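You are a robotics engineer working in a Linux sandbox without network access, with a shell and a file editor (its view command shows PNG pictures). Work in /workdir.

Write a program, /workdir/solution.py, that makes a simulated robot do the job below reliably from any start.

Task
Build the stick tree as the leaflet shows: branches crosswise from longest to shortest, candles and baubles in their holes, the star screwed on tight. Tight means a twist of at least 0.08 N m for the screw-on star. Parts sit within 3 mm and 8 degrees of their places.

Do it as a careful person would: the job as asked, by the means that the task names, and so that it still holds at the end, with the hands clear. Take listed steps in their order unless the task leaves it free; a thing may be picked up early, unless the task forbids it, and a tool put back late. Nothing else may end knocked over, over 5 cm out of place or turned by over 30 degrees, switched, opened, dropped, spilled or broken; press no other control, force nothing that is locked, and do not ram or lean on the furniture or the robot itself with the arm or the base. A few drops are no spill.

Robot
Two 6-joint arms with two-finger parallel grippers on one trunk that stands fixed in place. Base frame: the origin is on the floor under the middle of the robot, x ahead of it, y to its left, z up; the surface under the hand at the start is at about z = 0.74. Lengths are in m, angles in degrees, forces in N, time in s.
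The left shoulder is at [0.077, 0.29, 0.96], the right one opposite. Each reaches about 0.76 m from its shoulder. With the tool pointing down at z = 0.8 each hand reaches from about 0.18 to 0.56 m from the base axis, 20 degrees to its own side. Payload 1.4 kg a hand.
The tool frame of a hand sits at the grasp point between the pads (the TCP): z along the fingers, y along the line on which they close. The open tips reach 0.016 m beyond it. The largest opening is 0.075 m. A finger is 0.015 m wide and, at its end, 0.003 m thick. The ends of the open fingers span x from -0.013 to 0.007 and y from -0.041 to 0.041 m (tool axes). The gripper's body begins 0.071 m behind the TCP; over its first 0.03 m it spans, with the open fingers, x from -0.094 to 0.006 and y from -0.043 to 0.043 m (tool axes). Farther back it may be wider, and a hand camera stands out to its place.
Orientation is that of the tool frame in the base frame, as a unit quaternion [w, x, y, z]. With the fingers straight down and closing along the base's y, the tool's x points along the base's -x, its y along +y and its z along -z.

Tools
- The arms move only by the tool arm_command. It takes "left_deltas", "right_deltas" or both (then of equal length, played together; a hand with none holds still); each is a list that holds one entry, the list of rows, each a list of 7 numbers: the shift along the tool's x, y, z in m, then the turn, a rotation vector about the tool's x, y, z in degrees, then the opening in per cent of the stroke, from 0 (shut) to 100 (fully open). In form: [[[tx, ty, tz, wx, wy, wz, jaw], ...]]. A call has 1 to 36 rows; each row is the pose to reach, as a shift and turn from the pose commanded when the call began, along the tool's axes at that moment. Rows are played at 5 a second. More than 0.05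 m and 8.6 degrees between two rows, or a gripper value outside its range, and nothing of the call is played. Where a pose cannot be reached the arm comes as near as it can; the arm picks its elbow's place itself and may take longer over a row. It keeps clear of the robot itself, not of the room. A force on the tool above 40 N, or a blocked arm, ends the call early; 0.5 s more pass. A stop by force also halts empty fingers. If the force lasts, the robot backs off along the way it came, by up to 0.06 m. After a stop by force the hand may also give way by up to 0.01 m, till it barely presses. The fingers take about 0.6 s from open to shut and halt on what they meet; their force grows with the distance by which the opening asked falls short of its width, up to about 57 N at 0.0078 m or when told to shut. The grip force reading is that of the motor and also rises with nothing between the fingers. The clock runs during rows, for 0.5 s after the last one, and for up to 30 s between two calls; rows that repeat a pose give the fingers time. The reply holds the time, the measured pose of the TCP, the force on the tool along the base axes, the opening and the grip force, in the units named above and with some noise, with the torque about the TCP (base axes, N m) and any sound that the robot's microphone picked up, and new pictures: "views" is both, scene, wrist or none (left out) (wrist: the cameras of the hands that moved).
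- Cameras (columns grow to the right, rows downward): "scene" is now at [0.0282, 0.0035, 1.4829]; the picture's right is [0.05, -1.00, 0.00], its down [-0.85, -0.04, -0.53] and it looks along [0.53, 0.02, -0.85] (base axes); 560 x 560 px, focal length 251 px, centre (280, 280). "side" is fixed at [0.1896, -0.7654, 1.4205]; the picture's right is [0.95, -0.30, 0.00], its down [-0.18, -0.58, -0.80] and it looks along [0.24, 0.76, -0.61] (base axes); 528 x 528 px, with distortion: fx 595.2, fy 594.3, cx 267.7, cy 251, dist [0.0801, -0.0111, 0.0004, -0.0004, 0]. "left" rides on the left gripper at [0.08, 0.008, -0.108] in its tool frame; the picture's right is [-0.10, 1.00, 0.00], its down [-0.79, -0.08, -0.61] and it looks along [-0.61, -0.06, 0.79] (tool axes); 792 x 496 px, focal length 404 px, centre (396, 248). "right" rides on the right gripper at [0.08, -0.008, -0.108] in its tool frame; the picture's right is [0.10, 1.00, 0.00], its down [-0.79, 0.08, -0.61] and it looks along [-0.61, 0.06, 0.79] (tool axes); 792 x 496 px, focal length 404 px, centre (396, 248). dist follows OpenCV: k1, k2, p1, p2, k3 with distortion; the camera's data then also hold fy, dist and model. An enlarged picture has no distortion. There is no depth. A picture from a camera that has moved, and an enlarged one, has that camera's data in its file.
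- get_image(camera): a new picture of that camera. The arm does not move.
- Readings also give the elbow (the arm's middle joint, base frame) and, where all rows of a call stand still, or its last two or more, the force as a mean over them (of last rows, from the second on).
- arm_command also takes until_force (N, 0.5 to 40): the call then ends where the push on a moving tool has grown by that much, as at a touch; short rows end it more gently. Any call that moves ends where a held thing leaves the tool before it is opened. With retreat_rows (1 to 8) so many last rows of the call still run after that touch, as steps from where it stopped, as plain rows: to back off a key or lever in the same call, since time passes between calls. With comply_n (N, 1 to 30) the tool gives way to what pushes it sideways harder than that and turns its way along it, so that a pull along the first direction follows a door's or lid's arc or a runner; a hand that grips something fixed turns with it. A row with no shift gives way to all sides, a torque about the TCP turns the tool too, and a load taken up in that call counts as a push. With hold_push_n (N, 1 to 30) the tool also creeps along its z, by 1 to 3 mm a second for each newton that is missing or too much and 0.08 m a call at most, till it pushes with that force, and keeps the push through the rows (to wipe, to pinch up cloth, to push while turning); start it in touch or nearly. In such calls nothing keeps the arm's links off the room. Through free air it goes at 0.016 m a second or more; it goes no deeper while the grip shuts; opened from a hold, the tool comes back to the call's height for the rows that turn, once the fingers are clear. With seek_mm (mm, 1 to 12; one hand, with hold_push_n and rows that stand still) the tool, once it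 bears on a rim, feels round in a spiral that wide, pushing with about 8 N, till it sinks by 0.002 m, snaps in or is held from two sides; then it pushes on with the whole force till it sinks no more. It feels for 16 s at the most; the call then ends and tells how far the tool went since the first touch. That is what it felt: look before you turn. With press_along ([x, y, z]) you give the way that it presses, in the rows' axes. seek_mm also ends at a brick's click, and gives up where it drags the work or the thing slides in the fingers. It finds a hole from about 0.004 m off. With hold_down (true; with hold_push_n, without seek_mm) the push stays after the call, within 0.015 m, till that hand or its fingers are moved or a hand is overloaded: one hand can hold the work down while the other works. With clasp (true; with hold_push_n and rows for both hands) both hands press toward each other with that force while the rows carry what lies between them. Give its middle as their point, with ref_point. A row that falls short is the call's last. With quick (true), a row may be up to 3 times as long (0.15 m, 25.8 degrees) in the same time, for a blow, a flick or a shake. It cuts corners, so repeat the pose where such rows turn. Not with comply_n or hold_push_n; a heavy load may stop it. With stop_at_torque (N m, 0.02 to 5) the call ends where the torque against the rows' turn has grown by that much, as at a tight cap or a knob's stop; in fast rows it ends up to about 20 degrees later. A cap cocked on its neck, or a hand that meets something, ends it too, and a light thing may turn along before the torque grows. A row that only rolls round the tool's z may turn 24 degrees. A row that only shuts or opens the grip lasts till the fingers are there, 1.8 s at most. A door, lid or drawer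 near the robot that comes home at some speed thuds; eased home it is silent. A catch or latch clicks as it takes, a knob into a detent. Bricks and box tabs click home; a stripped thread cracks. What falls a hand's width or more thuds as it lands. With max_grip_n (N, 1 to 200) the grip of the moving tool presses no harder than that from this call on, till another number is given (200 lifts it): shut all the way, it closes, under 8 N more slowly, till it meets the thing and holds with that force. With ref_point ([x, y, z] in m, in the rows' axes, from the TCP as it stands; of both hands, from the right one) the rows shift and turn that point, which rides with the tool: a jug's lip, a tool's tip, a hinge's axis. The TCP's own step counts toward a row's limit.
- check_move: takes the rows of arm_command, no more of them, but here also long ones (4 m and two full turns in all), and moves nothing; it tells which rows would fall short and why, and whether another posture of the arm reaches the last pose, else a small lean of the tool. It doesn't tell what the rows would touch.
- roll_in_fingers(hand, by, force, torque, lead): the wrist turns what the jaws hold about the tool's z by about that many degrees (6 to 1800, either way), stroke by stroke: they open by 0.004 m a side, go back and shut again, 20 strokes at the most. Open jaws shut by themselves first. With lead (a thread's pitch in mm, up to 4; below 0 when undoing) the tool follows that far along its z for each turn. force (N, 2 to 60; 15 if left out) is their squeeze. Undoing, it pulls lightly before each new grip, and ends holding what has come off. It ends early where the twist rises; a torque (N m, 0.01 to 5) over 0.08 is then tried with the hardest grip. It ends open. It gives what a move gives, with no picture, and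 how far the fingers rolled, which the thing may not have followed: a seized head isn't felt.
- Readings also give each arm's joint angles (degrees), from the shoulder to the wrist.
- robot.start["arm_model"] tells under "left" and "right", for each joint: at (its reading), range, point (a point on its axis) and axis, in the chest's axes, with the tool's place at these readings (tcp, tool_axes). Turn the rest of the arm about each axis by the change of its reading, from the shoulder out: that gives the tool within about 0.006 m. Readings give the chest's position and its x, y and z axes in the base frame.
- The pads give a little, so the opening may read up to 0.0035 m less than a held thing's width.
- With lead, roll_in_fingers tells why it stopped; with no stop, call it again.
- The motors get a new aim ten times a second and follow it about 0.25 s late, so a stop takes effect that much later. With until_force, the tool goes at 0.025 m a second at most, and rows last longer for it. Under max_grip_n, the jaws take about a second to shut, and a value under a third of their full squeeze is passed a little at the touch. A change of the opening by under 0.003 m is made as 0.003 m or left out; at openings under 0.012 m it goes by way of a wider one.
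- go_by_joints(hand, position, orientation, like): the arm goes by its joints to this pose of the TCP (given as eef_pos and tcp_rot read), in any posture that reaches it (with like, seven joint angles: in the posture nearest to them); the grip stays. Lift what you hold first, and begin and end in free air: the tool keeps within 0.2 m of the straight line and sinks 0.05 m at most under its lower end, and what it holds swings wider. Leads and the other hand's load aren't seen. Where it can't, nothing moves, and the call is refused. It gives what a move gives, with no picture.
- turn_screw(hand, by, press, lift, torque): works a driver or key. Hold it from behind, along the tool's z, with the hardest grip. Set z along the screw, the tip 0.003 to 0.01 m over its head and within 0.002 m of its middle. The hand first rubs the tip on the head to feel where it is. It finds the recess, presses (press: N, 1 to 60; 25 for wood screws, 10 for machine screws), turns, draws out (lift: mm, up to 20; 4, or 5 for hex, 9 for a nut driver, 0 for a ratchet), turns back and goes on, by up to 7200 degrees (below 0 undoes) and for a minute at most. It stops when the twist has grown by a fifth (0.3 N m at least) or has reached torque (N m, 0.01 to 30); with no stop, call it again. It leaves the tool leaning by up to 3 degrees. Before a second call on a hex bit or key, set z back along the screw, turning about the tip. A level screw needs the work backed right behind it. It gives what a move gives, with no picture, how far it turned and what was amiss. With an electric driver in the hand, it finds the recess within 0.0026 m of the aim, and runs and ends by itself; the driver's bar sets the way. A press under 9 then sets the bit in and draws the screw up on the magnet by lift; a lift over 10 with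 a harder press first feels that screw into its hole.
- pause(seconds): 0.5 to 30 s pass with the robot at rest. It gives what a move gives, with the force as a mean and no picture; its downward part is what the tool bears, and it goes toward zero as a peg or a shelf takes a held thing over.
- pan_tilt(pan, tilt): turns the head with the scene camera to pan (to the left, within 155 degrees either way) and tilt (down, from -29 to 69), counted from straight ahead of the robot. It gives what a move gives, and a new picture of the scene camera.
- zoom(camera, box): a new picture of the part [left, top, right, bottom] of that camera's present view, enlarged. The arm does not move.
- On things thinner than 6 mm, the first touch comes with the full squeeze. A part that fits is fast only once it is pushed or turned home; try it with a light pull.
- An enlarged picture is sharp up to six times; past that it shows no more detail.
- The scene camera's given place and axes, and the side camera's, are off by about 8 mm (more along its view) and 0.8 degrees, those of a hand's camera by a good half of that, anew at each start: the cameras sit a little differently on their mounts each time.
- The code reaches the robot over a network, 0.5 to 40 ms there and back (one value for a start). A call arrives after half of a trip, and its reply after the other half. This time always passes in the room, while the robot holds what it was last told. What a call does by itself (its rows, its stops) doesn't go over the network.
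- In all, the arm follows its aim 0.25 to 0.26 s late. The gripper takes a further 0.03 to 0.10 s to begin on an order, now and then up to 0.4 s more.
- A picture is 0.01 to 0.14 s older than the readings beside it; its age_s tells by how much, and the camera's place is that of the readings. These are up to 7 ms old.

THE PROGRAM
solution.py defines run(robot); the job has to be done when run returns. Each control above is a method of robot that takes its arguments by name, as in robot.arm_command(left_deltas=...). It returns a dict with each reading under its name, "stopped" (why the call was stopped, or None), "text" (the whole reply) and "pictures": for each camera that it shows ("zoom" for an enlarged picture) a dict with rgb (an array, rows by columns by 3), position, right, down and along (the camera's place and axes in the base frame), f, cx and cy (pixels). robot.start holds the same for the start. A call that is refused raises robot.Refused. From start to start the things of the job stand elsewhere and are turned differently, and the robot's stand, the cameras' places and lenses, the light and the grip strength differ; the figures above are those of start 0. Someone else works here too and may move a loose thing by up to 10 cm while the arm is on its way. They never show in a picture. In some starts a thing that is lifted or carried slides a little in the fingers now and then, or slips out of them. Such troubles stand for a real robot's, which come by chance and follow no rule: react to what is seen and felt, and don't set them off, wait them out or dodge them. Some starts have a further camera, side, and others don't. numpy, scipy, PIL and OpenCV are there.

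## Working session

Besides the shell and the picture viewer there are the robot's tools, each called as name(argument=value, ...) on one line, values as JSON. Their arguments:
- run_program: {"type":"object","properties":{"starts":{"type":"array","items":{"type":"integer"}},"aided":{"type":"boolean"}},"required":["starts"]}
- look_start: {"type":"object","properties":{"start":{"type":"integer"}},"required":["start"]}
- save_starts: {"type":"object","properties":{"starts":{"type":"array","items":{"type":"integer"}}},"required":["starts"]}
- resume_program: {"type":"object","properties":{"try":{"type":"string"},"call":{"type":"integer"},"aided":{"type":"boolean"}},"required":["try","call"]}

Start 0 reads:
time_s: 0.0
left_eef_pos: [0.3035, 0.1373, 0.991]
left_tcp_rot: [0.0, 0.003, 1.0, -0.007]
left_ft_force: [-0.2, 0.3, 0.2]
left_wrist_torque: [-0.03, -0.01, 0.01]
left_gripper_width: 0.0749
left_finger_force: 0.1
left_joint angles: [29.2, 12.5, 0.0, 88.2, 79.0, 89.3, 28.8]
left_elbow: [0.1269, 0.2619, 1.2181]
right_eef_pos: [0.3104, -0.1209, 0.9899]
right_tcp_rot: [0.001, -0.006, 1.0, -0.001]
right_ft_force: [-1.1, 0.4, -0.8]
right_wrist_torque: [0.02, -0.01, 0.01]
right_gripper_width: 0.0749
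right_finger_force: 0.0
right_joint angles: [31.5, 16.0, 0.0, 84.0, 79.9, 90.1, 30.8]
right_elbow: [0.1392, -0.2521, 1.2141]
chest position: [-0.0, -0.0001, 0.96]
chest axes: [[1.0, -0.0002, 0.0], [0.0002, 1.0, 0.0], [0.0, 0.0, 1.0]]
head pan, tilt: [2.7, 58.2]
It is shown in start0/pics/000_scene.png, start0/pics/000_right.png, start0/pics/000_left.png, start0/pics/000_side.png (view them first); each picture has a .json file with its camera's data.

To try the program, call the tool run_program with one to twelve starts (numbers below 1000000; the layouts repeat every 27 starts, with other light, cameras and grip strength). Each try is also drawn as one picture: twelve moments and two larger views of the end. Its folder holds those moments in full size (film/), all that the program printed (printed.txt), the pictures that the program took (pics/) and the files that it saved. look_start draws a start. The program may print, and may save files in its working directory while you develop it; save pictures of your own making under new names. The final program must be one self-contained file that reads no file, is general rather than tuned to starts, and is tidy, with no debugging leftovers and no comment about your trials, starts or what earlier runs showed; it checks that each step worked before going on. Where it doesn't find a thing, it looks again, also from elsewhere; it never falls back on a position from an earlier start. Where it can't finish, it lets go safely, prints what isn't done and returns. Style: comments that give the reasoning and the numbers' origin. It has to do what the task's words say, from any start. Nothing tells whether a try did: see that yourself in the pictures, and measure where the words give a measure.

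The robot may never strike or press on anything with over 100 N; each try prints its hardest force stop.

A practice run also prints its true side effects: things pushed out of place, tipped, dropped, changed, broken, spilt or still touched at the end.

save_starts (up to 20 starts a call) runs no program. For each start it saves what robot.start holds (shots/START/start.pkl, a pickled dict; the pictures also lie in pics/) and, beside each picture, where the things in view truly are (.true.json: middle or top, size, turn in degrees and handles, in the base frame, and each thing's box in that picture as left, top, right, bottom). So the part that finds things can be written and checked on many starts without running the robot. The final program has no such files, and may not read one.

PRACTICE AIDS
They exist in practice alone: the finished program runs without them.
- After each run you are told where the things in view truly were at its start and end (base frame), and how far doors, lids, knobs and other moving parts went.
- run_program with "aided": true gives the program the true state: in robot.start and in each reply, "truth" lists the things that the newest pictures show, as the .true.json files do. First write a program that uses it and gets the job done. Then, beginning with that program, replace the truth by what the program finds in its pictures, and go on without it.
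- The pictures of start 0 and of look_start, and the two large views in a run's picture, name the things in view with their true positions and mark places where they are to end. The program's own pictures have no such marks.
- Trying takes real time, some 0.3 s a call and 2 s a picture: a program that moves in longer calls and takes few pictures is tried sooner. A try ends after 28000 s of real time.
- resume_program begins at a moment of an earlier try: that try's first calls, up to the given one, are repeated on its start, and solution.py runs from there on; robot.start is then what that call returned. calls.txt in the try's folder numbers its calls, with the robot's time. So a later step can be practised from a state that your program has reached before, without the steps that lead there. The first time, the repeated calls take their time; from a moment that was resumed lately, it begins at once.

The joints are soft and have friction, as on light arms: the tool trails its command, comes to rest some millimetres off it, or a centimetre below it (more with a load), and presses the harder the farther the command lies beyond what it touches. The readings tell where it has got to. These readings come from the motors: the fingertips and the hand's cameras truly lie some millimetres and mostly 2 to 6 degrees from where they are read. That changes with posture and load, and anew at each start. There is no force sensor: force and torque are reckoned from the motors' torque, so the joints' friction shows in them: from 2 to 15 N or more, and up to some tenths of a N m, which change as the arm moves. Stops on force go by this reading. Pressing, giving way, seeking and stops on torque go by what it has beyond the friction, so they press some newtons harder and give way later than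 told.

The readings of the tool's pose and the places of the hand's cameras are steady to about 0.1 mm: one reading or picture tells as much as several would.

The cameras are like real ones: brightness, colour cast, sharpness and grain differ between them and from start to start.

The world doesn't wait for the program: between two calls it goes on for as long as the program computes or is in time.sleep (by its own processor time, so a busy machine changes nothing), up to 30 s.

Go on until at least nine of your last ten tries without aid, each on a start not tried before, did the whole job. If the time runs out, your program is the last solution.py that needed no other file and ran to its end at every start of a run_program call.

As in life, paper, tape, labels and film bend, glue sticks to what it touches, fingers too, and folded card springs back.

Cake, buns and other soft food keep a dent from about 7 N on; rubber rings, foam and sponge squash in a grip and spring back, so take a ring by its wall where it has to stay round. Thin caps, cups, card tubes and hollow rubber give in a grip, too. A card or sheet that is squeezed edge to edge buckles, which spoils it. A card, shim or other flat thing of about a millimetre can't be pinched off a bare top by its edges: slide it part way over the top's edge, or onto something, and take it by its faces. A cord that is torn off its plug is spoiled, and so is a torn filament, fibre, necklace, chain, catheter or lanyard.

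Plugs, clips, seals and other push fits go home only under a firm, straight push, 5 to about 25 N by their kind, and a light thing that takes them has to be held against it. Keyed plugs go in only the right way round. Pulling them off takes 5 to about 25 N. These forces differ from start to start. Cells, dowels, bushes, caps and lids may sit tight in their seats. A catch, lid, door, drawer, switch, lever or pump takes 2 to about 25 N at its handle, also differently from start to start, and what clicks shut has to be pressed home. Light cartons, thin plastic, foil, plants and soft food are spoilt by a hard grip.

```bash
cd /workdir; ls -laR . | head -50; nproc; free -g; python3 -c "import cv2, scipy, numpy; print(cv2.__version__, scipy.__version__, numpy.__version__)"; cat start0/pics/*.json
```

```text
.:
total 16
drwxr-xr-x  4 agent agent 4096 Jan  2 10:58 .
drwxr-xr-x 22 root  root  4096 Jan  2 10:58 ..
drwxr-xr-x  2 agent agent 4096 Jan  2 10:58 pics
drwxr-xr-x  3 agent agent 4096 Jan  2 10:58 start0

./pics:
total 8
drwxr-xr-x 2 agent agent 4096 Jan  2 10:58 .
drwxr-xr-x 4 agent agent 4096 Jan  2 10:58 ..

./start0:
total 12
drwxr-xr-x 3 agent agent 4096 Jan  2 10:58 .
drwxr-xr-x 4 agent agent 4096 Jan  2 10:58 ..
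drwxr-xr-x 2 agent agent 4096 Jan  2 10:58 pics

./start0/pics:
total 1772
drwxr-xr-x 2 agent agent   4096 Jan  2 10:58 .
drwxr-xr-x 3 agent agent   4096 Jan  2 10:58 ..
-rw-r--r-- 1 agent agent    197 Jan  1  1970 000_left.json
-rw-r--r-- 1 agent agent 531458 Jan  1  1970 000_left.png
-rw-r--r-- 1 agent agent    197 Jan  1  1970 000_right.json
-rw-r--r-- 1 agent agent 470242 Jan  1  1970 000_right.png
-rw-r--r-- 1 agent agent    196 Jan  1  1970 000_scene.json
-rw-r--r-- 1 agent agent 380282 Jan  1  1970 000_scene.png
-rw-r--r-- 1 agent agent    277 Jan  1  1970 000_side.json
-rw-r--r-- 1 agent agent 402174 Jan  1  1970 000_side.png
2
               total        used        free      shared  buff/cache   available
Mem:               3           0           3           0           0           3
Swap:              0           0           0
4.12.0 1.16.1 2.3.5
{"position": [0.2235, 0.147, 1.0982], "right": [0.1043, 0.9944, -0.0138], "down": [0.7871, -0.074, 0.6124], "along": [0.608, -0.0748, -0.7904], "f": 404.4, "cx": 396.0, "cy": 248.0, "age_s": 0.037}{"position": [0.2302, -0.1307, 1.0976], "right": [-0.11, 0.994, -0.0016], "down": [0.7853, 0.0879, 0.6128], "along": [0.6093, 0.0662, -0.7902], "f": 404.4, "cx": 396.0, "cy": 248.0, "age_s": 0.036}{"position": [0.0282, 0.0035, 1.4829], "right": [0.0471, -0.9989, 0.0], "down": [-0.8487, -0.04, -0.5274], "along": [0.5268, 0.0248, -0.8496], "f": 251.0, "cx": 280.0, "cy": 280.0, "age_s": 0.019}{"position": [0.1896, -0.7654, 1.4205], "right": [0.9534, -0.3018, 0.0], "down": [-0.1828, -0.5775, -0.7957], "along": [0.2402, 0.7586, -0.6057], "f": 595.2, "cx": 267.7, "cy": 251.0, "fy": 594.3, "dist": [0.0801, -0.0111, 0.0004, -0.0004, 0], "model": "radial", "age_s": 0.07}
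```

View /workdir/start0/pics/000_scene.png

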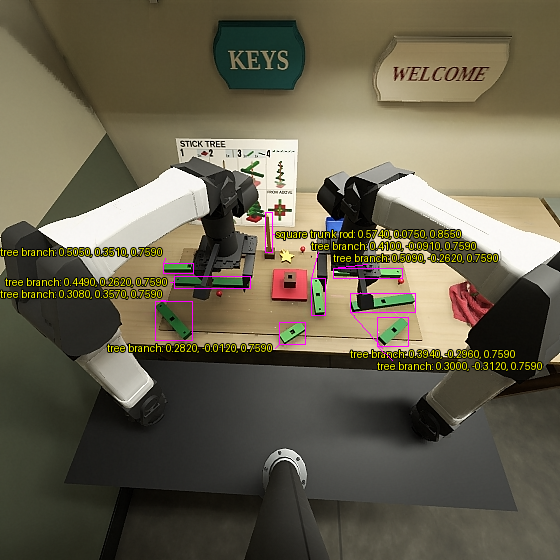

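View /workdir/start0/pics/000_right.png

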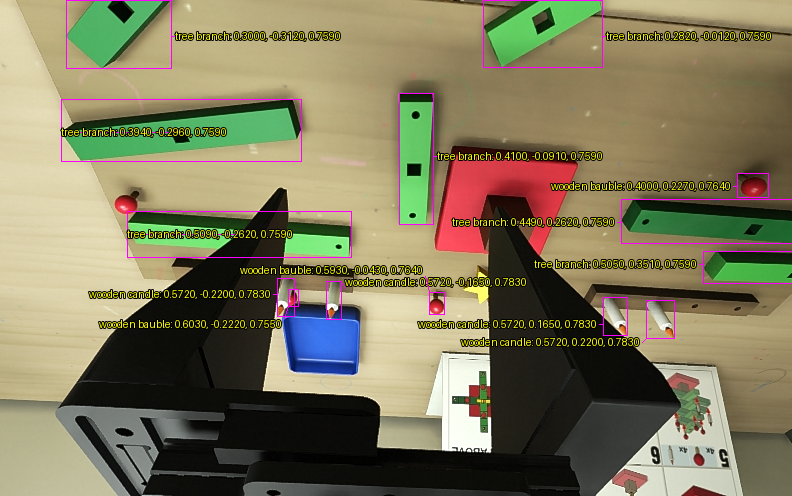

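View /workdir/start0/pics/000_left.png

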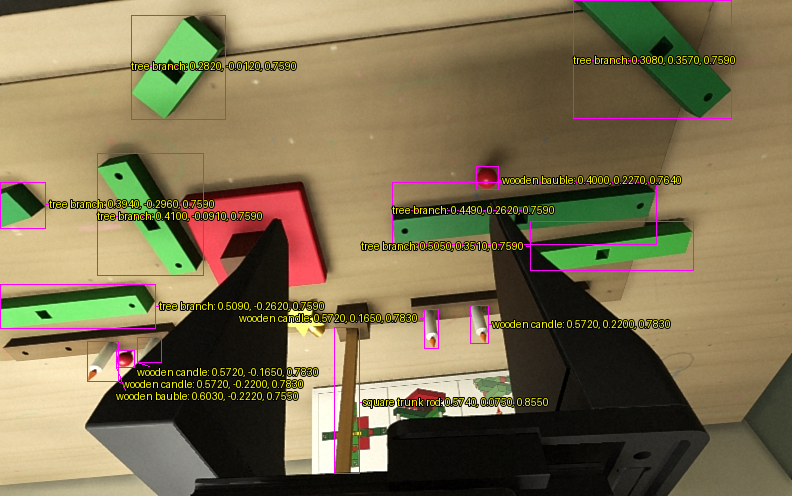

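View /workdir/start0/pics/000_side.png

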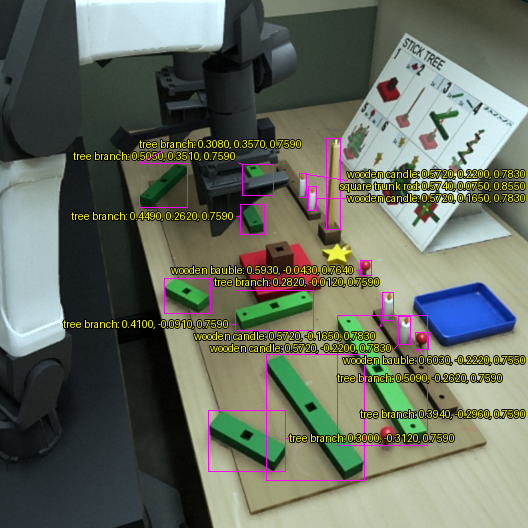

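save_starts(starts=[0,1,2,3,4,5,6,7,8,9,10,11,12,13,14,15,16,17,18,19])

```text
shots/0: start.pkl, pics/000_scene.true.json, pics/000_right.true.json, pics/000_left.true.json, pics/000_side.true.json
shots/1: start.pkl, pics/000_scene.true.json, pics/000_right.true.json, pics/000_left.true.json, pics/000_side.true.json
shots/2: start.pkl, pics/000_scene.true.json, pics/000_right.true.json, pics/000_left.true.json, pics/000_side.true.json
shots/3: start.pkl, pics/000_scene.true.json, pics/000_right.true.json, pics/000_left.true.json, pics/000_side.true.json
shots/4: start.pkl, pics/000_scene.true.json, pics/000_right.true.json, pics/000_left.true.json, pics/000_side.true.json
shots/5: start.pkl, pics/000_scene.true.json, pics/000_right.true.json, pics/000_left.true.json, pics/000_side.true.json
shots/6: start.pkl, pics/000_scene.true.json, pics/000_right.true.json, pics/000_left.true.json, pics/000_side.true.json
shots/7: start.pkl, pics/000_scene.true.json, pics/000_right.true.json, pics/000_left.true.json, pics/000_side.true.json
shots/8: start.pkl, pics/000_scene.true.json, pics/000_right.true.json, pics/000_left.true.json, pics/000_side.true.json
shots/9: start.pkl, pics/000_scene.true.json, pics/000_right.true.json, pics/000_left.true.json, pics/000_side.true.json
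shots/10: start.pkl, pics/000_scene.true.json, pics/000_right.true.json, pics/000_left.true.json, pics/000_side.true.json
shots/11: start.pkl, pics/000_scene.true.json, pics/000_right.true.json, pics/000_left.true.json, pics/000_side.true.json
shots/12: start.pkl, pics/000_scene.true.json, pics/000_right.true.json, pics/000_left.true.json, pics/000_side.true.json
shots/13: start.pkl, pics/000_scene.true.json, pics/000_right.true.json, pics/000_left.true.json, pics/000_side.true.json
shots/14: start.pkl, pics/000_scene.true.json, pics/000_right.true.json, pics/000_left.true.json, pics/000_side.true.json
shots/15: start.pkl, pics/000_scene.true.json, pics/000_right.true.json, pics/000_left.true.json, pics/000_side.true.json
shots/16: start.pkl, pics/000_scene.true.json, pics/000_right.true.json, pics/000_left.true.json, pics/000_side.true.json
shots/17: start.pkl, pics/000_scene.true.json, pics/000_right.true.json, pics/000_left.true.json, pics/000_side.true.json
shots/18: start.pkl, pics/000_scene.true.json, pics/000_right.true.json, pics/000_left.true.json, pics/000_side.true.json
shots/19: start.pkl, pics/000_scene.true.json, pics/000_right.true.json, pics/000_left.true.json, pics/000_side.true.json
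```

save_starts(starts=[20,21,22,23,24,25,26,27,28,29,30])

```text
shots/20: start.pkl, pics/000_scene.true.json, pics/000_right.true.json, pics/000_left.true.json, pics/000_side.true.json
shots/21: start.pkl, pics/000_scene.true.json, pics/000_right.true.json, pics/000_left.true.json, pics/000_side.true.json
shots/22: start.pkl, pics/000_scene.true.json, pics/000_right.true.json, pics/000_left.true.json, pics/000_side.true.json
shots/23: start.pkl, pics/000_scene.true.json, pics/000_right.true.json, pics/000_left.true.json, pics/000_side.true.json
shots/24: start.pkl, pics/000_scene.true.json, pics/000_right.true.json, pics/000_left.true.json, pics/000_side.true.json
shots/25: start.pkl, pics/000_scene.true.json, pics/000_right.true.json, pics/000_left.true.json, pics/000_side.true.json
shots/26: start.pkl, pics/000_scene.true.json, pics/000_right.true.json, pics/000_left.true.json, pics/000_side.true.json
shots/27: start.pkl, pics/000_scene.true.json, pics/000_right.true.json, pics/000_left.true.json, pics/000_side.true.json
shots/28: start.pkl, pics/000_scene.true.json, pics/000_right.true.json, pics/000_left.true.json, pics/000_side.true.json
shots/29: start.pkl, pics/000_scene.true.json, pics/000_right.true.json, pics/000_left.true.json, pics/000_side.true.json
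shots/30: start.pkl, pics/000_scene.true.json, pics/000_right.true.json, pics/000_left.true.json, pics/000_side.true.json
```

```bash
cd /workdir; ls shots/0 shots/0/pics; cat shots/0/pics/000_scene.true.json; echo; cat shots/0/pics/000_side.true.json; python3 -c "
import pickle
d=pickle.load(open('shots/0/start.pkl','rb'))
for k,v in d.items():
    if k=='pictures': print({c:{kk:(vv if kk!='rgb' else vv.shape) for kk,vv in p.items()} for c,p in v.items()})
    else: print(k,':',v)
"
```

```text
shots/0:
pics
start.pkl

shots/0/pics:
000_left.json
000_left.png
000_left.true.json
000_right.json
000_right.png
000_right.true.json
000_scene.json
000_scene.png
000_scene.true.json
000_side.json
000_side.png
000_side.true.json
{"time_s": 0.0, "things": [{"name": "square trunk rod", "centre": [0.574, 0.075, 0.855], "size": [0.012, 0.012, 0.212], "yaw": -90.0, "tilt": 0, "foot_top_z": [0.749, 0.961], "box": [265, 212, 272, 252]}, {"name": "tree branch", "centre": [0.449, 0.262, 0.759], "size": [0.25, 0.028, 0.02], "yaw": -90.0, "tilt": 0, "foot_top_z": [0.749, 0.769], "box": [174, 276, 250, 288]}, {"name": "tree branch", "centre": [0.509, -0.262, 0.759], "size": [0.225, 0.028, 0.02], "yaw": -90.0, "tilt": 0, "foot_top_z": [0.749, 0.769], "box": [333, 268, 402, 278]}, {"name": "tree branch", "centre": [0.394, -0.296, 0.759], "size": [0.2, 0.028, 0.02], "yaw": 101.0, "tilt": 0, "foot_top_z": [0.749, 0.769], "box": [350, 293, 415, 312]}, {"name": "tree branch", "centre": [0.505, 0.351, 0.759], "size": [0.175, 0.028, 0.02], "yaw": -88.0, "tilt": 0, "foot_top_z": [0.749, 0.769], "box": [163, 263, 193, 273]}, {"name": "tree branch", "centre": [0.308, 0.357, 0.759], "size": [0.15, 0.028, 0.02], "yaw": -131.0, "tilt": 0, "foot_top_z": [0.749, 0.769], "box": [155, 301, 192, 340]}, {"name":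 "tree branch", "centre": [0.41, -0.091, 0.759], "size": [0.125, 0.028, 0.02], "yaw": 5.0, "tilt": 0, "foot_top_z": [0.749, 0.769], "box": [311, 278, 325, 315]}, {"name": "tree branch", "centre": [0.3, -0.312, 0.759], "size": [0.1, 0.028, 0.02], "yaw": -50.0, "tilt": 0, "foot_top_z": [0.749, 0.769], "box": [377, 317, 408, 346]}, {"name": "tree branch", "centre": [0.282, -0.012, 0.759], "size": [0.075, 0.028, 0.02], "yaw": -54.0, "tilt": 0, "foot_top_z": [0.749, 0.769], "box": [279, 322, 305, 344]}, {"name": "wooden candle", "centre": [0.572, 0.165, 0.783], "size": [0.013, 0.013, 0.064], "yaw": -90.0, "tilt": 0, "foot_top_z": [0.751, 0.815]}, {"name": "wooden candle", "centre": [0.572, -0.165, 0.783], "size": [0.013, 0.013, 0.064], "yaw": -90.0, "tilt": 0, "foot_top_z": [0.751, 0.815]}, {"name": "wooden candle", "centre": [0.572, 0.22, 0.783], "size": [0.013, 0.013, 0.064], "yaw": -90.0, "tilt": 0, "foot_top_z": [0.751, 0.815]}, {"name": "wooden candle", "centre": [0.572, -0.22, 0.783], "size": [0.013, 0.013, 0.064], "yaw": -90.0, "tilt": 0, "foot_top_z": [0.751, 0.815]}, {"name": "wooden bauble", "centre": [0.593, -0.043, 0.764], "size": [0.019, 0.019, 0.031], "yaw": -40.0, "tilt": 0, "foot_top_z": [0.749, 0.78]}, {"name": "wooden bauble", "centre": [0.603, -0.222, 0.755], "size": [0.019, 0.019, 0.031], "yaw": 79.0, "tilt": 0, "foot_top_z": [0.74, 0.771]}, {"name": "wooden bauble", "centre": [0.4, 0.227, 0.764], "size": [0.019, 0.019, 0.031], "yaw": 155.0, "tilt": 0, "foot_top_z": [0.749, 0.78]}]}
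{"time_s": 0.0, "things": [{"name": "square trunk rod", "centre": [0.574, 0.075, 0.855], "size": [0.012, 0.012, 0.212], "yaw": -90.0, "tilt": 0, "foot_top_z": [0.749, 0.961], "box": [326, 138, 340, 229]}, {"name": "tree branch", "centre": [0.449, 0.262, 0.759], "size": [0.25, 0.028, 0.02], "yaw": -90.0, "tilt": 0, "foot_top_z": [0.749, 0.769], "box": [240, 204, 264, 234]}, {"name": "tree branch", "centre": [0.509, -0.262, 0.759], "size": [0.225, 0.028, 0.02], "yaw": -90.0, "tilt": 0, "foot_top_z": [0.749, 0.769], "box": [337, 315, 427, 445]}, {"name": "tree branch", "centre": [0.394, -0.296, 0.759], "size": [0.2, 0.028, 0.02], "yaw": 101.0, "tilt": 0, "foot_top_z": [0.749, 0.769], "box": [266, 354, 364, 480]}, {"name": "tree branch", "centre": [0.505, 0.351, 0.759], "size": [0.175, 0.028, 0.02], "yaw": -88.0, "tilt": 0, "foot_top_z": [0.749, 0.769], "box": [242, 164, 273, 195]}, {"name": "tree branch", "centre": [0.308, 0.357, 0.759], "size": [0.15, 0.028, 0.02], "yaw": -131.0, "tilt": 0, "foot_top_z": [0.749, 0.769], "box": [139, 163, 187, 207]}, {"name": "tree branch", "centre": [0.41, -0.091, 0.759], "size": [0.125, 0.028, 0.02], "yaw": 5.0, "tilt": 0, "foot_top_z": [0.749, 0.769], "box": [235, 290, 313, 330]}, {"name": "tree branch", "centre": [0.3, -0.312, 0.759], "size": [0.1, 0.028, 0.02], "yaw": -50.0, "tilt": 0, "foot_top_z": [0.749, 0.769], "box": [208, 410, 285, 471]}, {"name": "tree branch", "centre": [0.282, -0.012, 0.759], "size": [0.075, 0.028, 0.02], "yaw": -54.0, "tilt": 0, "foot_top_z": [0.749, 0.769], "box": [164, 278, 210, 313]}, {"name": "wooden candle", "centre": [0.572, 0.165, 0.783], "size": [0.013, 0.013, 0.064], "yaw": -90.0, "tilt": 0, "foot_top_z": [0.751, 0.815], "box": [308, 186, 316, 210]}, {"name": "wooden candle", "centre": [0.572, -0.165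, 0.783], "size": [0.013, 0.013, 0.064], "yaw": -90.0, "tilt": 0, "foot_top_z": [0.751, 0.815], "box": [382, 292, 393, 320]}, {"name": "wooden candle", "centre": [0.572, 0.22, 0.783], "size": [0.013, 0.013, 0.064], "yaw": -90.0, "tilt": 0, "foot_top_z": [0.751, 0.815], "box": [299, 173, 306, 197]}, {"name": "wooden candle", "centre": [0.572, -0.22, 0.783], "size": [0.013, 0.013, 0.064], "yaw": -90.0, "tilt": 0, "foot_top_z": [0.751, 0.815], "box": [398, 316, 410, 344]}, {"name": "wooden bauble", "centre": [0.593, -0.043, 0.764], "size": [0.019, 0.019, 0.031], "yaw": -40.0, "tilt": 0, "foot_top_z": [0.749, 0.78], "box": [360, 260, 371, 275]}, {"name": "wooden bauble", "centre": [0.603, -0.222, 0.755], "size": [0.019, 0.019, 0.031], "yaw": 79.0, "tilt": 0, "foot_top_z": [0.74, 0.771], "box": [415, 332, 428, 349]}, {"name": "wooden bauble", "centre": [0.4, 0.227, 0.764], "size": [0.019, 0.019, 0.031], "yaw": 155.0, "tilt": 0, "foot_top_z": [0.749, 0.78]}]}stopped : None
text : time_s: 0.0
left_eef_pos: [0.3035, 0.1373, 0.991]
left_tcp_rot: [0.0, 0.003, 1.0, -0.007]
left_ft_force: [-0.2, 0.3, 0.2]
left_wrist_torque: [-0.03, -0.01, 0.01]
left_gripper_width: 0.0749
left_finger_force: 0.1
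left_joint angles: [29.2, 12.5, 0.0, 88.2, 79.0, 89.3, 28.8]
left_elbow: [0.1269, 0.2619, 1.2181]
right_eef_pos: [0.3104, -0.1209, 0.9899]
right_tcp_rot: [0.001, -0.006, 1.0, -0.001]
right_ft_force: [-1.1, 0.4, -0.8]
right_wrist_torque: [0.02, -0.01, 0.01]
right_gripper_width: 0.0749
right_finger_force: 0.0
right_joint angles: [31.5, 16.0, 0.0, 84.0, 79.9, 90.1, 30.8]
right_elbow: [0.1392, -0.2521, 1.2141]
chest position: [-0.0, -0.0001, 0.96]
chest axes: [[1.0, -0.0002, 0.0], [0.0002, 1.0, 0.0], [0.0, 0.0, 1.0]]
head pan, tilt: [2.7, 58.2]
time_s : 0.0
left_eef_pos : [0.3035, 0.1373, 0.991]
left_tcp_rot : [0.0, 0.003, 1.0, -0.007]
left_ft_force : [-0.2, 0.3, 0.2]
left_wrist_torque : [-0.03, -0.01, 0.01]
left_gripper_width : 0.0749
left_finger_force : 0.1
left_joint angles : [29.2, 12.5, 0.0, 88.2, 79.0, 89.3, 28.8]
left_elbow : [0.1269, 0.2619, 1.2181]
right_eef_pos : [0.3104, -0.1209, 0.9899]
right_tcp_rot : [0.001, -0.006, 1.0, -0.001]
right_ft_force : [-1.1, 0.4, -0.8]
right_wrist_torque : [0.02, -0.01, 0.01]
right_gripper_width : 0.0749
right_finger_force : 0.0
right_joint angles : [31.5, 16.0, 0.0, 84.0, 79.9, 90.1, 30.8]
right_elbow : [0.1392, -0.2521, 1.2141]
chest position : [-0.0, -0.0001, 0.96]
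chest axes : [[1.0, -0.0002, 0.0], [0.0002, 1.0, 0.0], [0.0, 0.0, 1.0]]
head pan, tilt : [2.7, 58.2]
{'scene': {'position': array([0.0282, 0.0035, 1.4829]), 'right': array([ 0.0471, -0.9989,  0.    ]), 'down': array([-0.8487, -0.04  , -0.5274]), 'along': array([ 0.5268,  0.0248, -0.8496]), 'f': 251.0, 'cx': 280.0, 'cy': 280.0, 'age_s': 0.019, 'rgb': (560, 560, 3)}, 'right': {'position': array([ 0.2302, -0.1307,  1.0976]), 'right': array([-0.11  ,  0.994 , -0.0016]), 'down': array([0.7853, 0.0879, 0.6128]), 'along': array([ 0.6093,  0.0662, -0.7902]), 'f': 404.4, 'cx': 396.0, 'cy': 248.0, 'age_s': 0.036, 'rgb': (496, 792, 3)}, 'left': {'position': array([0.2235, 0.147 , 1.0982]), 'right': array([ 0.1043,  0.9944, -0.0138]), 'down': array([ 0.7871, -0.074 ,  0.6124]), 'along': array([ 0.608 , -0.0748, -0.7904]), 'f': 404.4, 'cx': 396.0, 'cy': 248.0, 'age_s': 0.037, 'rgb': (496, 792, 3)}, 'side': {'position': array([ 0.1896, -0.7654,  1.4205]), 'right': array([ 0.9534, -0.3018,  0.    ]), 'down': array([-0.1828, -0.5775, -0.7957]), 'along': array([ 0.2402,  0.7586, -0.6057]), 'f': 595.2, 'cx': 267.7, 'cy': 251.0, 'fy': 594.3, 'dist': array([ 0.0801, -0.0111,  0.0004, -0.0004,  0.    ]), 'model': 'radial', 'age_s': 0.07, 'rgb': (528, 528, 3)}}
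arm_model : {'left': {'at': [29.2, 12.46, 0.0, 88.2, 78.96, 89.33, 28.8], 'range': [[-148.0, 173.0], [-88.0, 118.0], [0.0, 0.0], [2.0, 175.0], [-88.0, 88.0], [2.0, 178.0], [-118.0, 118.0]], 'point': [[0.06, 0.3, -0.0409], [0.0774, 0.2902, 0.0], [0.0774, 0.2902, 0.0], [0.1272, 0.2624, 0.2578], [0.347, 0.1395, 0.2714], [0.382, 0.1201, 0.1977], [0.3475, 0.1389, 0.1621]], 'axis': [[0.0, 0.0, -1.0], [0.4879, 0.8729, 0.0], [0.0, 0.0, 0.0], [0.4879, 0.8729, 0.0], [0.4879, 0.8729, 0.0], [0.8729, -0.4879, 0.0066], [-0.0001, 0.0135, 0.9999]], 'slides': [False, False, False, False, False, False, False], 'tcp': [0.3035, 0.1374, 0.0311], 'tool_axes': [[-1.0, 0.0071, -0.0002], [0.0071, 0.9999, -0.0135], [0.0001, -0.0135, -0.9999]]}, 'right': {'at': [31.46, 16.01, 0.0, 83.99, 79.94, 90.14, 30.75], 'range': [[-148.0, 173.0], [-88.0, 118.0], [0.0, 0.0], [2.0, 175.0], [-88.0, 88.0], [2.0, 178.0], [-118.0, 118.0]], 'point': [[0.06, -0.3, -0.0409], [0.077, -0.2895, 0.0], [0.077, -0.2895, 0.0], [0.1392, -0.2515, 0.2538], [0.3539, -0.1202, 0.2703], [0.3876, -0.0995, 0.1963], [0.354, -0.1202, 0.161]], 'axis': [[0.0, 0.0, 1.0], [-0.5219, 0.853, 0.0], [0.0, 0.0, 0.0], [-0.5219, 0.853, 0.0], [-0.5219, 0.853, 0.0], [-0.853, -0.5219, -0.001], [0.0021, -0.0015, -1.0]], 'slides': [False, False, False, False, False, False, False], 'tcp': [0.3103, -0.1209, 0.0299], 'tool_axes': [[-0.9999, -0.0124, -0.0021], [-0.0124, 0.9999, -0.0016], [0.0021, -0.0015, -1.0]]}}
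```

```bash
cd /workdir; cat > solution.py <<'EOF'
import numpy as np, json
from PIL import Image
def run(robot):
    print(json.dumps(robot.start.get('truth'), default=str))
    n=8
    L=[[0.05*(i+1)/n, 0.28*(i+1)/n, -0.03*(i+1)/n,0,0,0,100] for i in range(n)]
    R=[[0.05*(i+1)/n,-0.28*(i+1)/n, -0.03*(i+1)/n,0,0,0,100] for i in range(n)]
    r=robot.arm_command(left_deltas=[L], right_deltas=[R], views='both')
    print(r['text'])
    print(r.keys())
    for box in ([170,130,300,260],[170,135,240,205],[230,135,300,205],[170,180,240,250],[230,180,300,250],[240,200,330,310]):
        z=robot.zoom(camera='scene', box=box)
        print(z['text'], {k:(v if k!='rgb' else v.shape) for k,v in z['pictures']['zoom'].items()})
    for box in ([360,30,528,260],[230,130,380,310],[290,130,380,220],[310,220,400,310]):
        z=robot.zoom(camera='side', box=box)
    print(json.dumps(z.get('truth'), default=str))
EOF
```

```text
(no output)
```

run_program(starts=[0], aided=true)

```text
start 0: the program ran to its end; ended at 2 s after 11 calls; force stops 0; side effects: none; picture: runs/003_start0/film.png
truly, at the start (base frame, m): square trunk rod middle [0.574, 0.075, 0.855], turned -90.0 degrees; tree branch middle [0.449, 0.262, 0.759], turned -90.0 degrees; tree branch middle [0.509, -0.262, 0.759], turned -90.0 degrees; tree branch middle [0.394, -0.296, 0.759], turned 101.0 degrees; tree branch middle [0.505, 0.351, 0.759], turned -88.0 degrees; tree branch middle [0.308, 0.357, 0.759], turned -131.0 degrees; tree branch middle [0.41, -0.091, 0.759], turned 5.0 degrees; tree branch middle [0.3, -0.312, 0.759], turned -50.0 degrees; tree branch middle [0.282, -0.012, 0.759], turned -54.0 degrees; wooden candle middle [0.572, 0.165, 0.783], turned -90.0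 degrees; wooden candle middle [0.572, -0.165, 0.783], turned -90.0 degrees; wooden candle middle [0.572, 0.22, 0.783], turned -90.0 degrees; wooden candle middle [0.572, -0.22, 0.783], turned -90.0 degrees; wooden bauble middle [0.593, -0.043, 0.764], turned -40.0 degrees; wooden bauble middle [0.603, -0.222, 0.755], turned 79.0 degrees; wooden bauble middle [0.4, 0.227, 0.764], turned 155.0 degrees
truly, at the end (base frame, m): square trunk rod middle [0.574, 0.075, 0.855], turned -90.0 degrees; tree branch middle [0.449, 0.262, 0.759], turned -90.0 degrees; tree branch middle [0.509, -0.262, 0.759], turned -90.0 degrees; tree branch middle [0.394, -0.296, 0.759], turned 101.0 degrees; tree branch middle [0.505, 0.351, 0.759], turned -88.0 degrees; tree branch middle [0.308, 0.357, 0.759], turned -131.0 degrees; tree branch middle [0.41, -0.091, 0.759], turned 5.0 degrees; tree branch middle [0.3, -0.312, 0.759], turned -50.0 degrees; tree branch middle [0.282, -0.012, 0.759], turned -54.0 degrees; wooden candle middle [0.572, 0.165, 0.783], turned -90.0 degrees; wooden candle middle [0.572, -0.165, 0.783], turned -90.0 degrees; wooden candle middle [0.572, 0.22, 0.783], turned -90.0 degrees; wooden candle middle [0.572, -0.22, 0.783], turned -90.0 degrees; wooden bauble middle [0.593, -0.043, 0.764], turned -40.0 degrees; wooden bauble middle [0.603, -0.222, 0.755], turned 79.0 degrees; wooden bauble middle [0.4, 0.227, 0.764], turned 155.0 degrees
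.0473, -0.9989,  0.    ]), 'down': array([-0.8486, -0.0402, -0.5274]), 'along': array([ 0.5268,  0.0249, -0.8496]), 'f': 1277.6, 'cx': 254.5, 'cy': 407.3, 'age_s': 0.043, 'rgb': (560, 560, 3)}
[{"name": "square trunk rod", "centre": [0.574, 0.075, 0.855], "size": [0.012, 0.012, 0.212], "yaw": -90.0, "tilt": 0, "foot_top_z": [0.749, 0.961]}, {"name": "tree branch", "centre": [0.449, 0.262, 0.759], "size": [0.25, 0.028, 0.02], "yaw": -90.0, "tilt": 0, "foot_top_z": [0.749, 0.769]}, {"name": "tree branch", "centre": [0.509, -0.262, 0.759], "size": [0.225, 0.028, 0.02], "yaw": -90.0, "tilt": 0, "foot_top_z": [0.749, 0.769]}, {"name": "tree branch", "centre": [0.394, -0.296, 0.759], "size": [0.2, 0.028, 0.02], "yaw": 101.0, "tilt": 0, "foot_top_z": [0.749, 0.769]}, {"name": "tree branch", "centre": [0.505, 0.351, 0.759], "size": [0.175, 0.028, 0.02], "yaw": -88.0, "tilt": 0, "foot_top_z": [0.749, 0.769]}, {"name": "tree branch", "centre": [0.308, 0.357, 0.759], "size": [0.15, 0.028, 0.02], "yaw": -131.0, "tilt": 0, "foot_top_z": [0.749, 0.769]}, {"name": "tree branch", "centre": [0.41, -0.091, 0.759], "size": [0.125, 0.028, 0.02], "yaw": 5.0, "tilt": 0, "foot_top_z": [0.749, 0.769]}, {"name": "tree branch", "centre": [0.3, -0.312, 0.759], "size": [0.1, 0.028, 0.02], "yaw": -50.0, "tilt": 0, "foot_top_z": [0.749, 0.769]}, {"name": "tree branch", "centre": [0.282, -0.012, 0.759], "size": [0.075, 0.028, 0.02], "yaw": -54.0, "tilt": 0, "foot_top_z": [0.749, 0.769]}, {"name": "wooden candle", "centre": [0.572, 0.165, 0.783], "size": [0.013, 0.013, 0.064], "yaw": -90.0, "tilt": 0, "foot_top_z": [0.751, 0.815]}, {"name": "wooden candle", "centre": [0.572, -0.165, 0.783], "size": [0.013, 0.013, 0.064], "yaw": -90.0, "tilt": 0, "foot_top_z": [0.751, 0.815]}, {"name": "wooden candle",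 "centre": [0.572, 0.22, 0.783], "size": [0.013, 0.013, 0.064], "yaw": -90.0, "tilt": 0, "foot_top_z": [0.751, 0.815]}, {"name": "wooden candle", "centre": [0.572, -0.22, 0.783], "size": [0.013, 0.013, 0.064], "yaw": -90.0, "tilt": 0, "foot_top_z": [0.751, 0.815]}, {"name": "wooden bauble", "centre": [0.593, -0.043, 0.764], "size": [0.019, 0.019, 0.031], "yaw": -40.0, "tilt": 0, "foot_top_z": [0.749, 0.78]}, {"name": "wooden bauble", "centre": [0.603, -0.222, 0.755], "size": [0.019, 0.019, 0.031], "yaw": 79.0, "tilt": 0, "foot_top_z": [0.74, 0.771]}, {"name": "wooden bauble", "centre": [0.4, 0.227, 0.764], "size": [0.019, 0.019, 0.031], "yaw": 155.0, "tilt": 0, "foot_top_z": [0.749, 0.78]}]
```

```bash
cd /workdir; ls -R runs/003_start0; cat runs/003_start0/calls.txt; sed -n 2,40p runs/003_start0/printed.txt | cut -c1-400
```

```text
runs/003_start0:
calls.txt
film
film.png
pics
printed.txt
solution.py

runs/003_start0/film:
00_0s.png
01_0s.png
02_0s.png
03_2s.png
04_2s.png
05_2s.png
06_2s.png
07_2s.png
08_2s.png
09_2s.png
10_2s.png
11_2s.png

runs/003_start0/pics:
000_left.json
000_left.png
000_right.json
000_right.png
000_scene.json
000_scene.png
000_side.json
000_side.png
001_left.json
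001_left.png
001_right.json
001_right.png
001_scene.json
001_scene.png
002_zoom.json
002_zoom.png
003_zoom.json
003_zoom.png
004_zoom.json
004_zoom.png
005_zoom.json
005_zoom.png
006_zoom.json
006_zoom.png
007_zoom.json
007_zoom.png
008_zoom.json
008_zoom.png
009_zoom.json
009_zoom.png
010_zoom.json
010_zoom.png
011_zoom.json
011_zoom.png
1 2.2 s arm_command
2 2.2 s zoom
3 2.2 s zoom
4 2.2 s zoom
5 2.2 s zoom
6 2.2 s zoom
7 2.3 s zoom
8 2.3 s zoom
9 2.3 s zoom
10 2.3 s zoom
11 2.3 s zoom
time_s: 2.2
left_eef_pos: [0.2532, 0.4154, 1.0194]
left_tcp_rot: [0.003, -0.017, 1.0, 0.002]
left_ft_force: [-2.4, -0.2, -1.9]
left_wrist_torque: [0.02, 0.0, 0.07]
left_gripper_width: 0.0749
left_finger_force: 0.2
left_joint angles: [-26.1, -1.5, 0.0, 97.0, 84.1, 90.1, -24.2]
left_elbow: [0.0718, 0.306, 1.2243]
right_eef_pos: [0.2639, -0.4022, 1.0189]
right_tcp_rot: [0.002, 0.015, 1.0, -0.009]
right_ft_force: [-3.5, 0.7, -2.9]
right_wrist_torque: [-0.01, -0.03, -0.03]
right_gripper_width: 0.0749
right_finger_force: 0.0
right_joint angles: [-22.1, -0.8, 0.0, 96.5, 83.7, 90.8, -20.4]
right_elbow: [0.0749, -0.3061, 1.2238]
left joints allow a turn about the tool's z of: [90.0, -160.0]
right joints allow a turn about the tool's z of: [150.0, -100.0]
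chest position: [-0.0, -0.0001, 0.96]
chest axes: [[1.0, 0.0, 0.0], [0.0, 1.0, 0.0], [0.0, 0.0, 1.0]]
head pan, tilt: [2.7, 58.2]
dict_keys(['stopped', 'text', 'time_s', 'left_eef_pos', 'left_tcp_rot', 'left_ft_force', 'left_wrist_torque', 'left_gripper_width', 'left_finger_force', 'left_joint angles', 'left_elbow', 'right_eef_pos', 'right_tcp_rot', 'right_ft_force', 'right_wrist_torque', 'right_gripper_width', 'right_finger_force', 'right_joint angles', 'right_elbow', "left joints allow a turn about the tool's z of", "right
4.31 times; it has an f, cx and cy of its own {'position': array([0.0282, 0.0035, 1.4829]), 'right': array([ 0.0473, -0.9989,  0.    ]), 'down': array([-0.8486, -0.0402, -0.5274]), 'along': array([ 0.5269,  0.025 , -0.8496]), 'f': 1081.1, 'cx': 473.8, 'cy': 646.2, 'age_s': 0.026, 'rgb': (560, 560, 3)}
8.00 times; it has an f, cx and cy of its own {'position': array([0.0282, 0.0035, 1.4829]), 'right': array([ 0.0473, -0.9989,  0.    ]), 'down': array([-0.8486, -0.0402, -0.5274]), 'along': array([ 0.5269,  0.025 , -0.8496]), 'f': 2007.7, 'cx': 880.0, 'cy': 1160.0, 'age_s': 0.036, 'rgb': (560, 560, 3)}
8.00 times; it has an f, cx and cy of its own {'position': array([0.0282, 0.0035, 1.4829]), 'right': array([ 0.0473, -0.9989,  0.    ]), 'down': array([-0.8486, -0.0402, -0.5274]), 'along': array([ 0.5269,  0.0249, -0.8496]), 'f': 2007.7, 'cx': 400.0, 'cy': 1160.0, 'age_s': 0.046, 'rgb': (560, 560, 3)}
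8.00 times; it has an f, cx and cy of its own {'position': array([0.0282, 0.0035, 1.4829]), 'right': array([ 0.0473, -0.9989,  0.    ]), 'down': array([-0.8486, -0.0402, -0.5274]), 'along': array([ 0.5268,  0.0249, -0.8496]), 'f': 2007.7, 'cx': 880.0, 'cy': 800.0, 'age_s': 0.023, 'rgb': (560, 560, 3)}
8.00 times; it has an f, cx and cy of its own {'position': array([0.0282, 0.0035, 1.4829]), 'right': array([ 0.0473, -0.9989,  0.    ]), 'down': array([-0.8486, -0.0402, -0.5274]), 'along': array([ 0.5268,  0.0249, -0.8496]), 'f': 2007.7, 'cx': 400.0, 'cy': 800.0, 'age_s': 0.033, 'rgb': (560, 560, 3)}
5.09 times; it has an f, cx and cy of its own {'position': array([0.0282, 0.0035, 1.4829]), 'right': array([ 0.0473, -0.9989,  0.    ]), 'down': array([-0.8486, -0.0402, -0.5274]), 'along': array([ 0.5268,  0.0249, -0.8496]), 'f': 1277.6, 'cx': 254.5, 'cy': 407.3, 'age_s': 0.043, 'rgb': (560, 560, 3)}
[{"name": "square trunk rod", "centre": [0.574, 0.075, 0.855], "size": [0.012, 0.012, 0.212], "yaw": -90.0, "tilt": 0, "foot_top_z": [0.749, 0.961]}, {"name": "tree branch", "centre": [0.449, 0.262, 0.759], "size": [0.25, 0.028, 0.02], "yaw": -90.0, "tilt": 0, "foot_top_z": [0.749, 0.769]}, {"name": "tree branch", "centre": [0.509, -0.262, 0.759], "size": [0.225, 0.028, 0.02], "yaw": -90.0, "tilt"
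```

View /workdir/runs/003_start0/film.png

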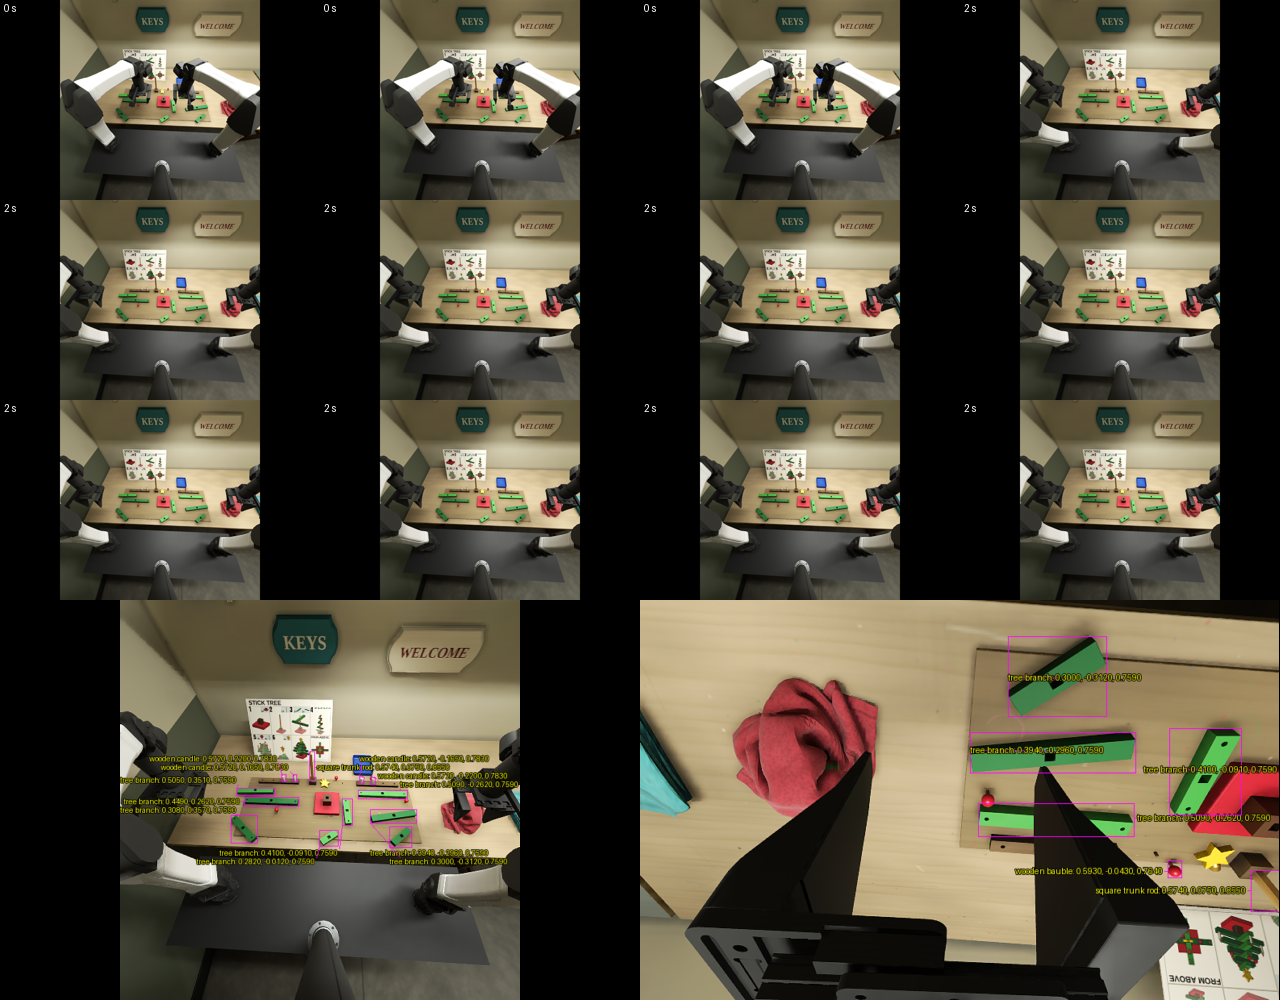

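```bash
cd /workdir; mkdir -p tmp; cat > mont.py <<'EOF'
import sys
from PIL import Image, ImageDraw
def mont(files, out, cols=2, scale=1.0):
    ims=[Image.open(f).convert('RGB') for f in files]
    ims=[i.resize((int(i.width*scale),int(i.height*scale)),Image.LANCZOS) if scale!=1 else i for i in ims]
    w=max(i.width for i in ims); h=max(i.height for i in ims)
    rows=(len(ims)+cols-1)//cols
    M=Image.new('RGB',(w*cols,h*rows))
    for k,(i,f) in enumerate(zip(ims,files)):
        d=ImageDraw.Draw(i); t='/'.join(f.split('/')[-3:]).replace('pics/','').replace('.png','')
        d.rectangle([0,0,6*len(t)+4,12],fill=(0,0,0)); d.text((2,0),t,fill=(255,255,0))
        M.paste(i,((k%cols)*w,(k//cols)*h))
    M.save(out)
if __name__=='__main__':
    mont(sys.argv[4:], sys.argv[1], int(sys.argv[2]), float(sys.argv[3]))
EOF
P=runs/003_start0/pics; python3 mont.py tmp/a.png 2 1 $P/003_zoom.png $P/004_zoom.png $P/005_zoom.png $P/006_zoom.png;  python3 mont.py tmp/b.png 3 1 $P/002_zoom.png $P/007_zoom.png $P/008_zoom.png $P/009_zoom.png $P/010_zoom.png $P/011_zoom.png
```

```text
(no output)
```

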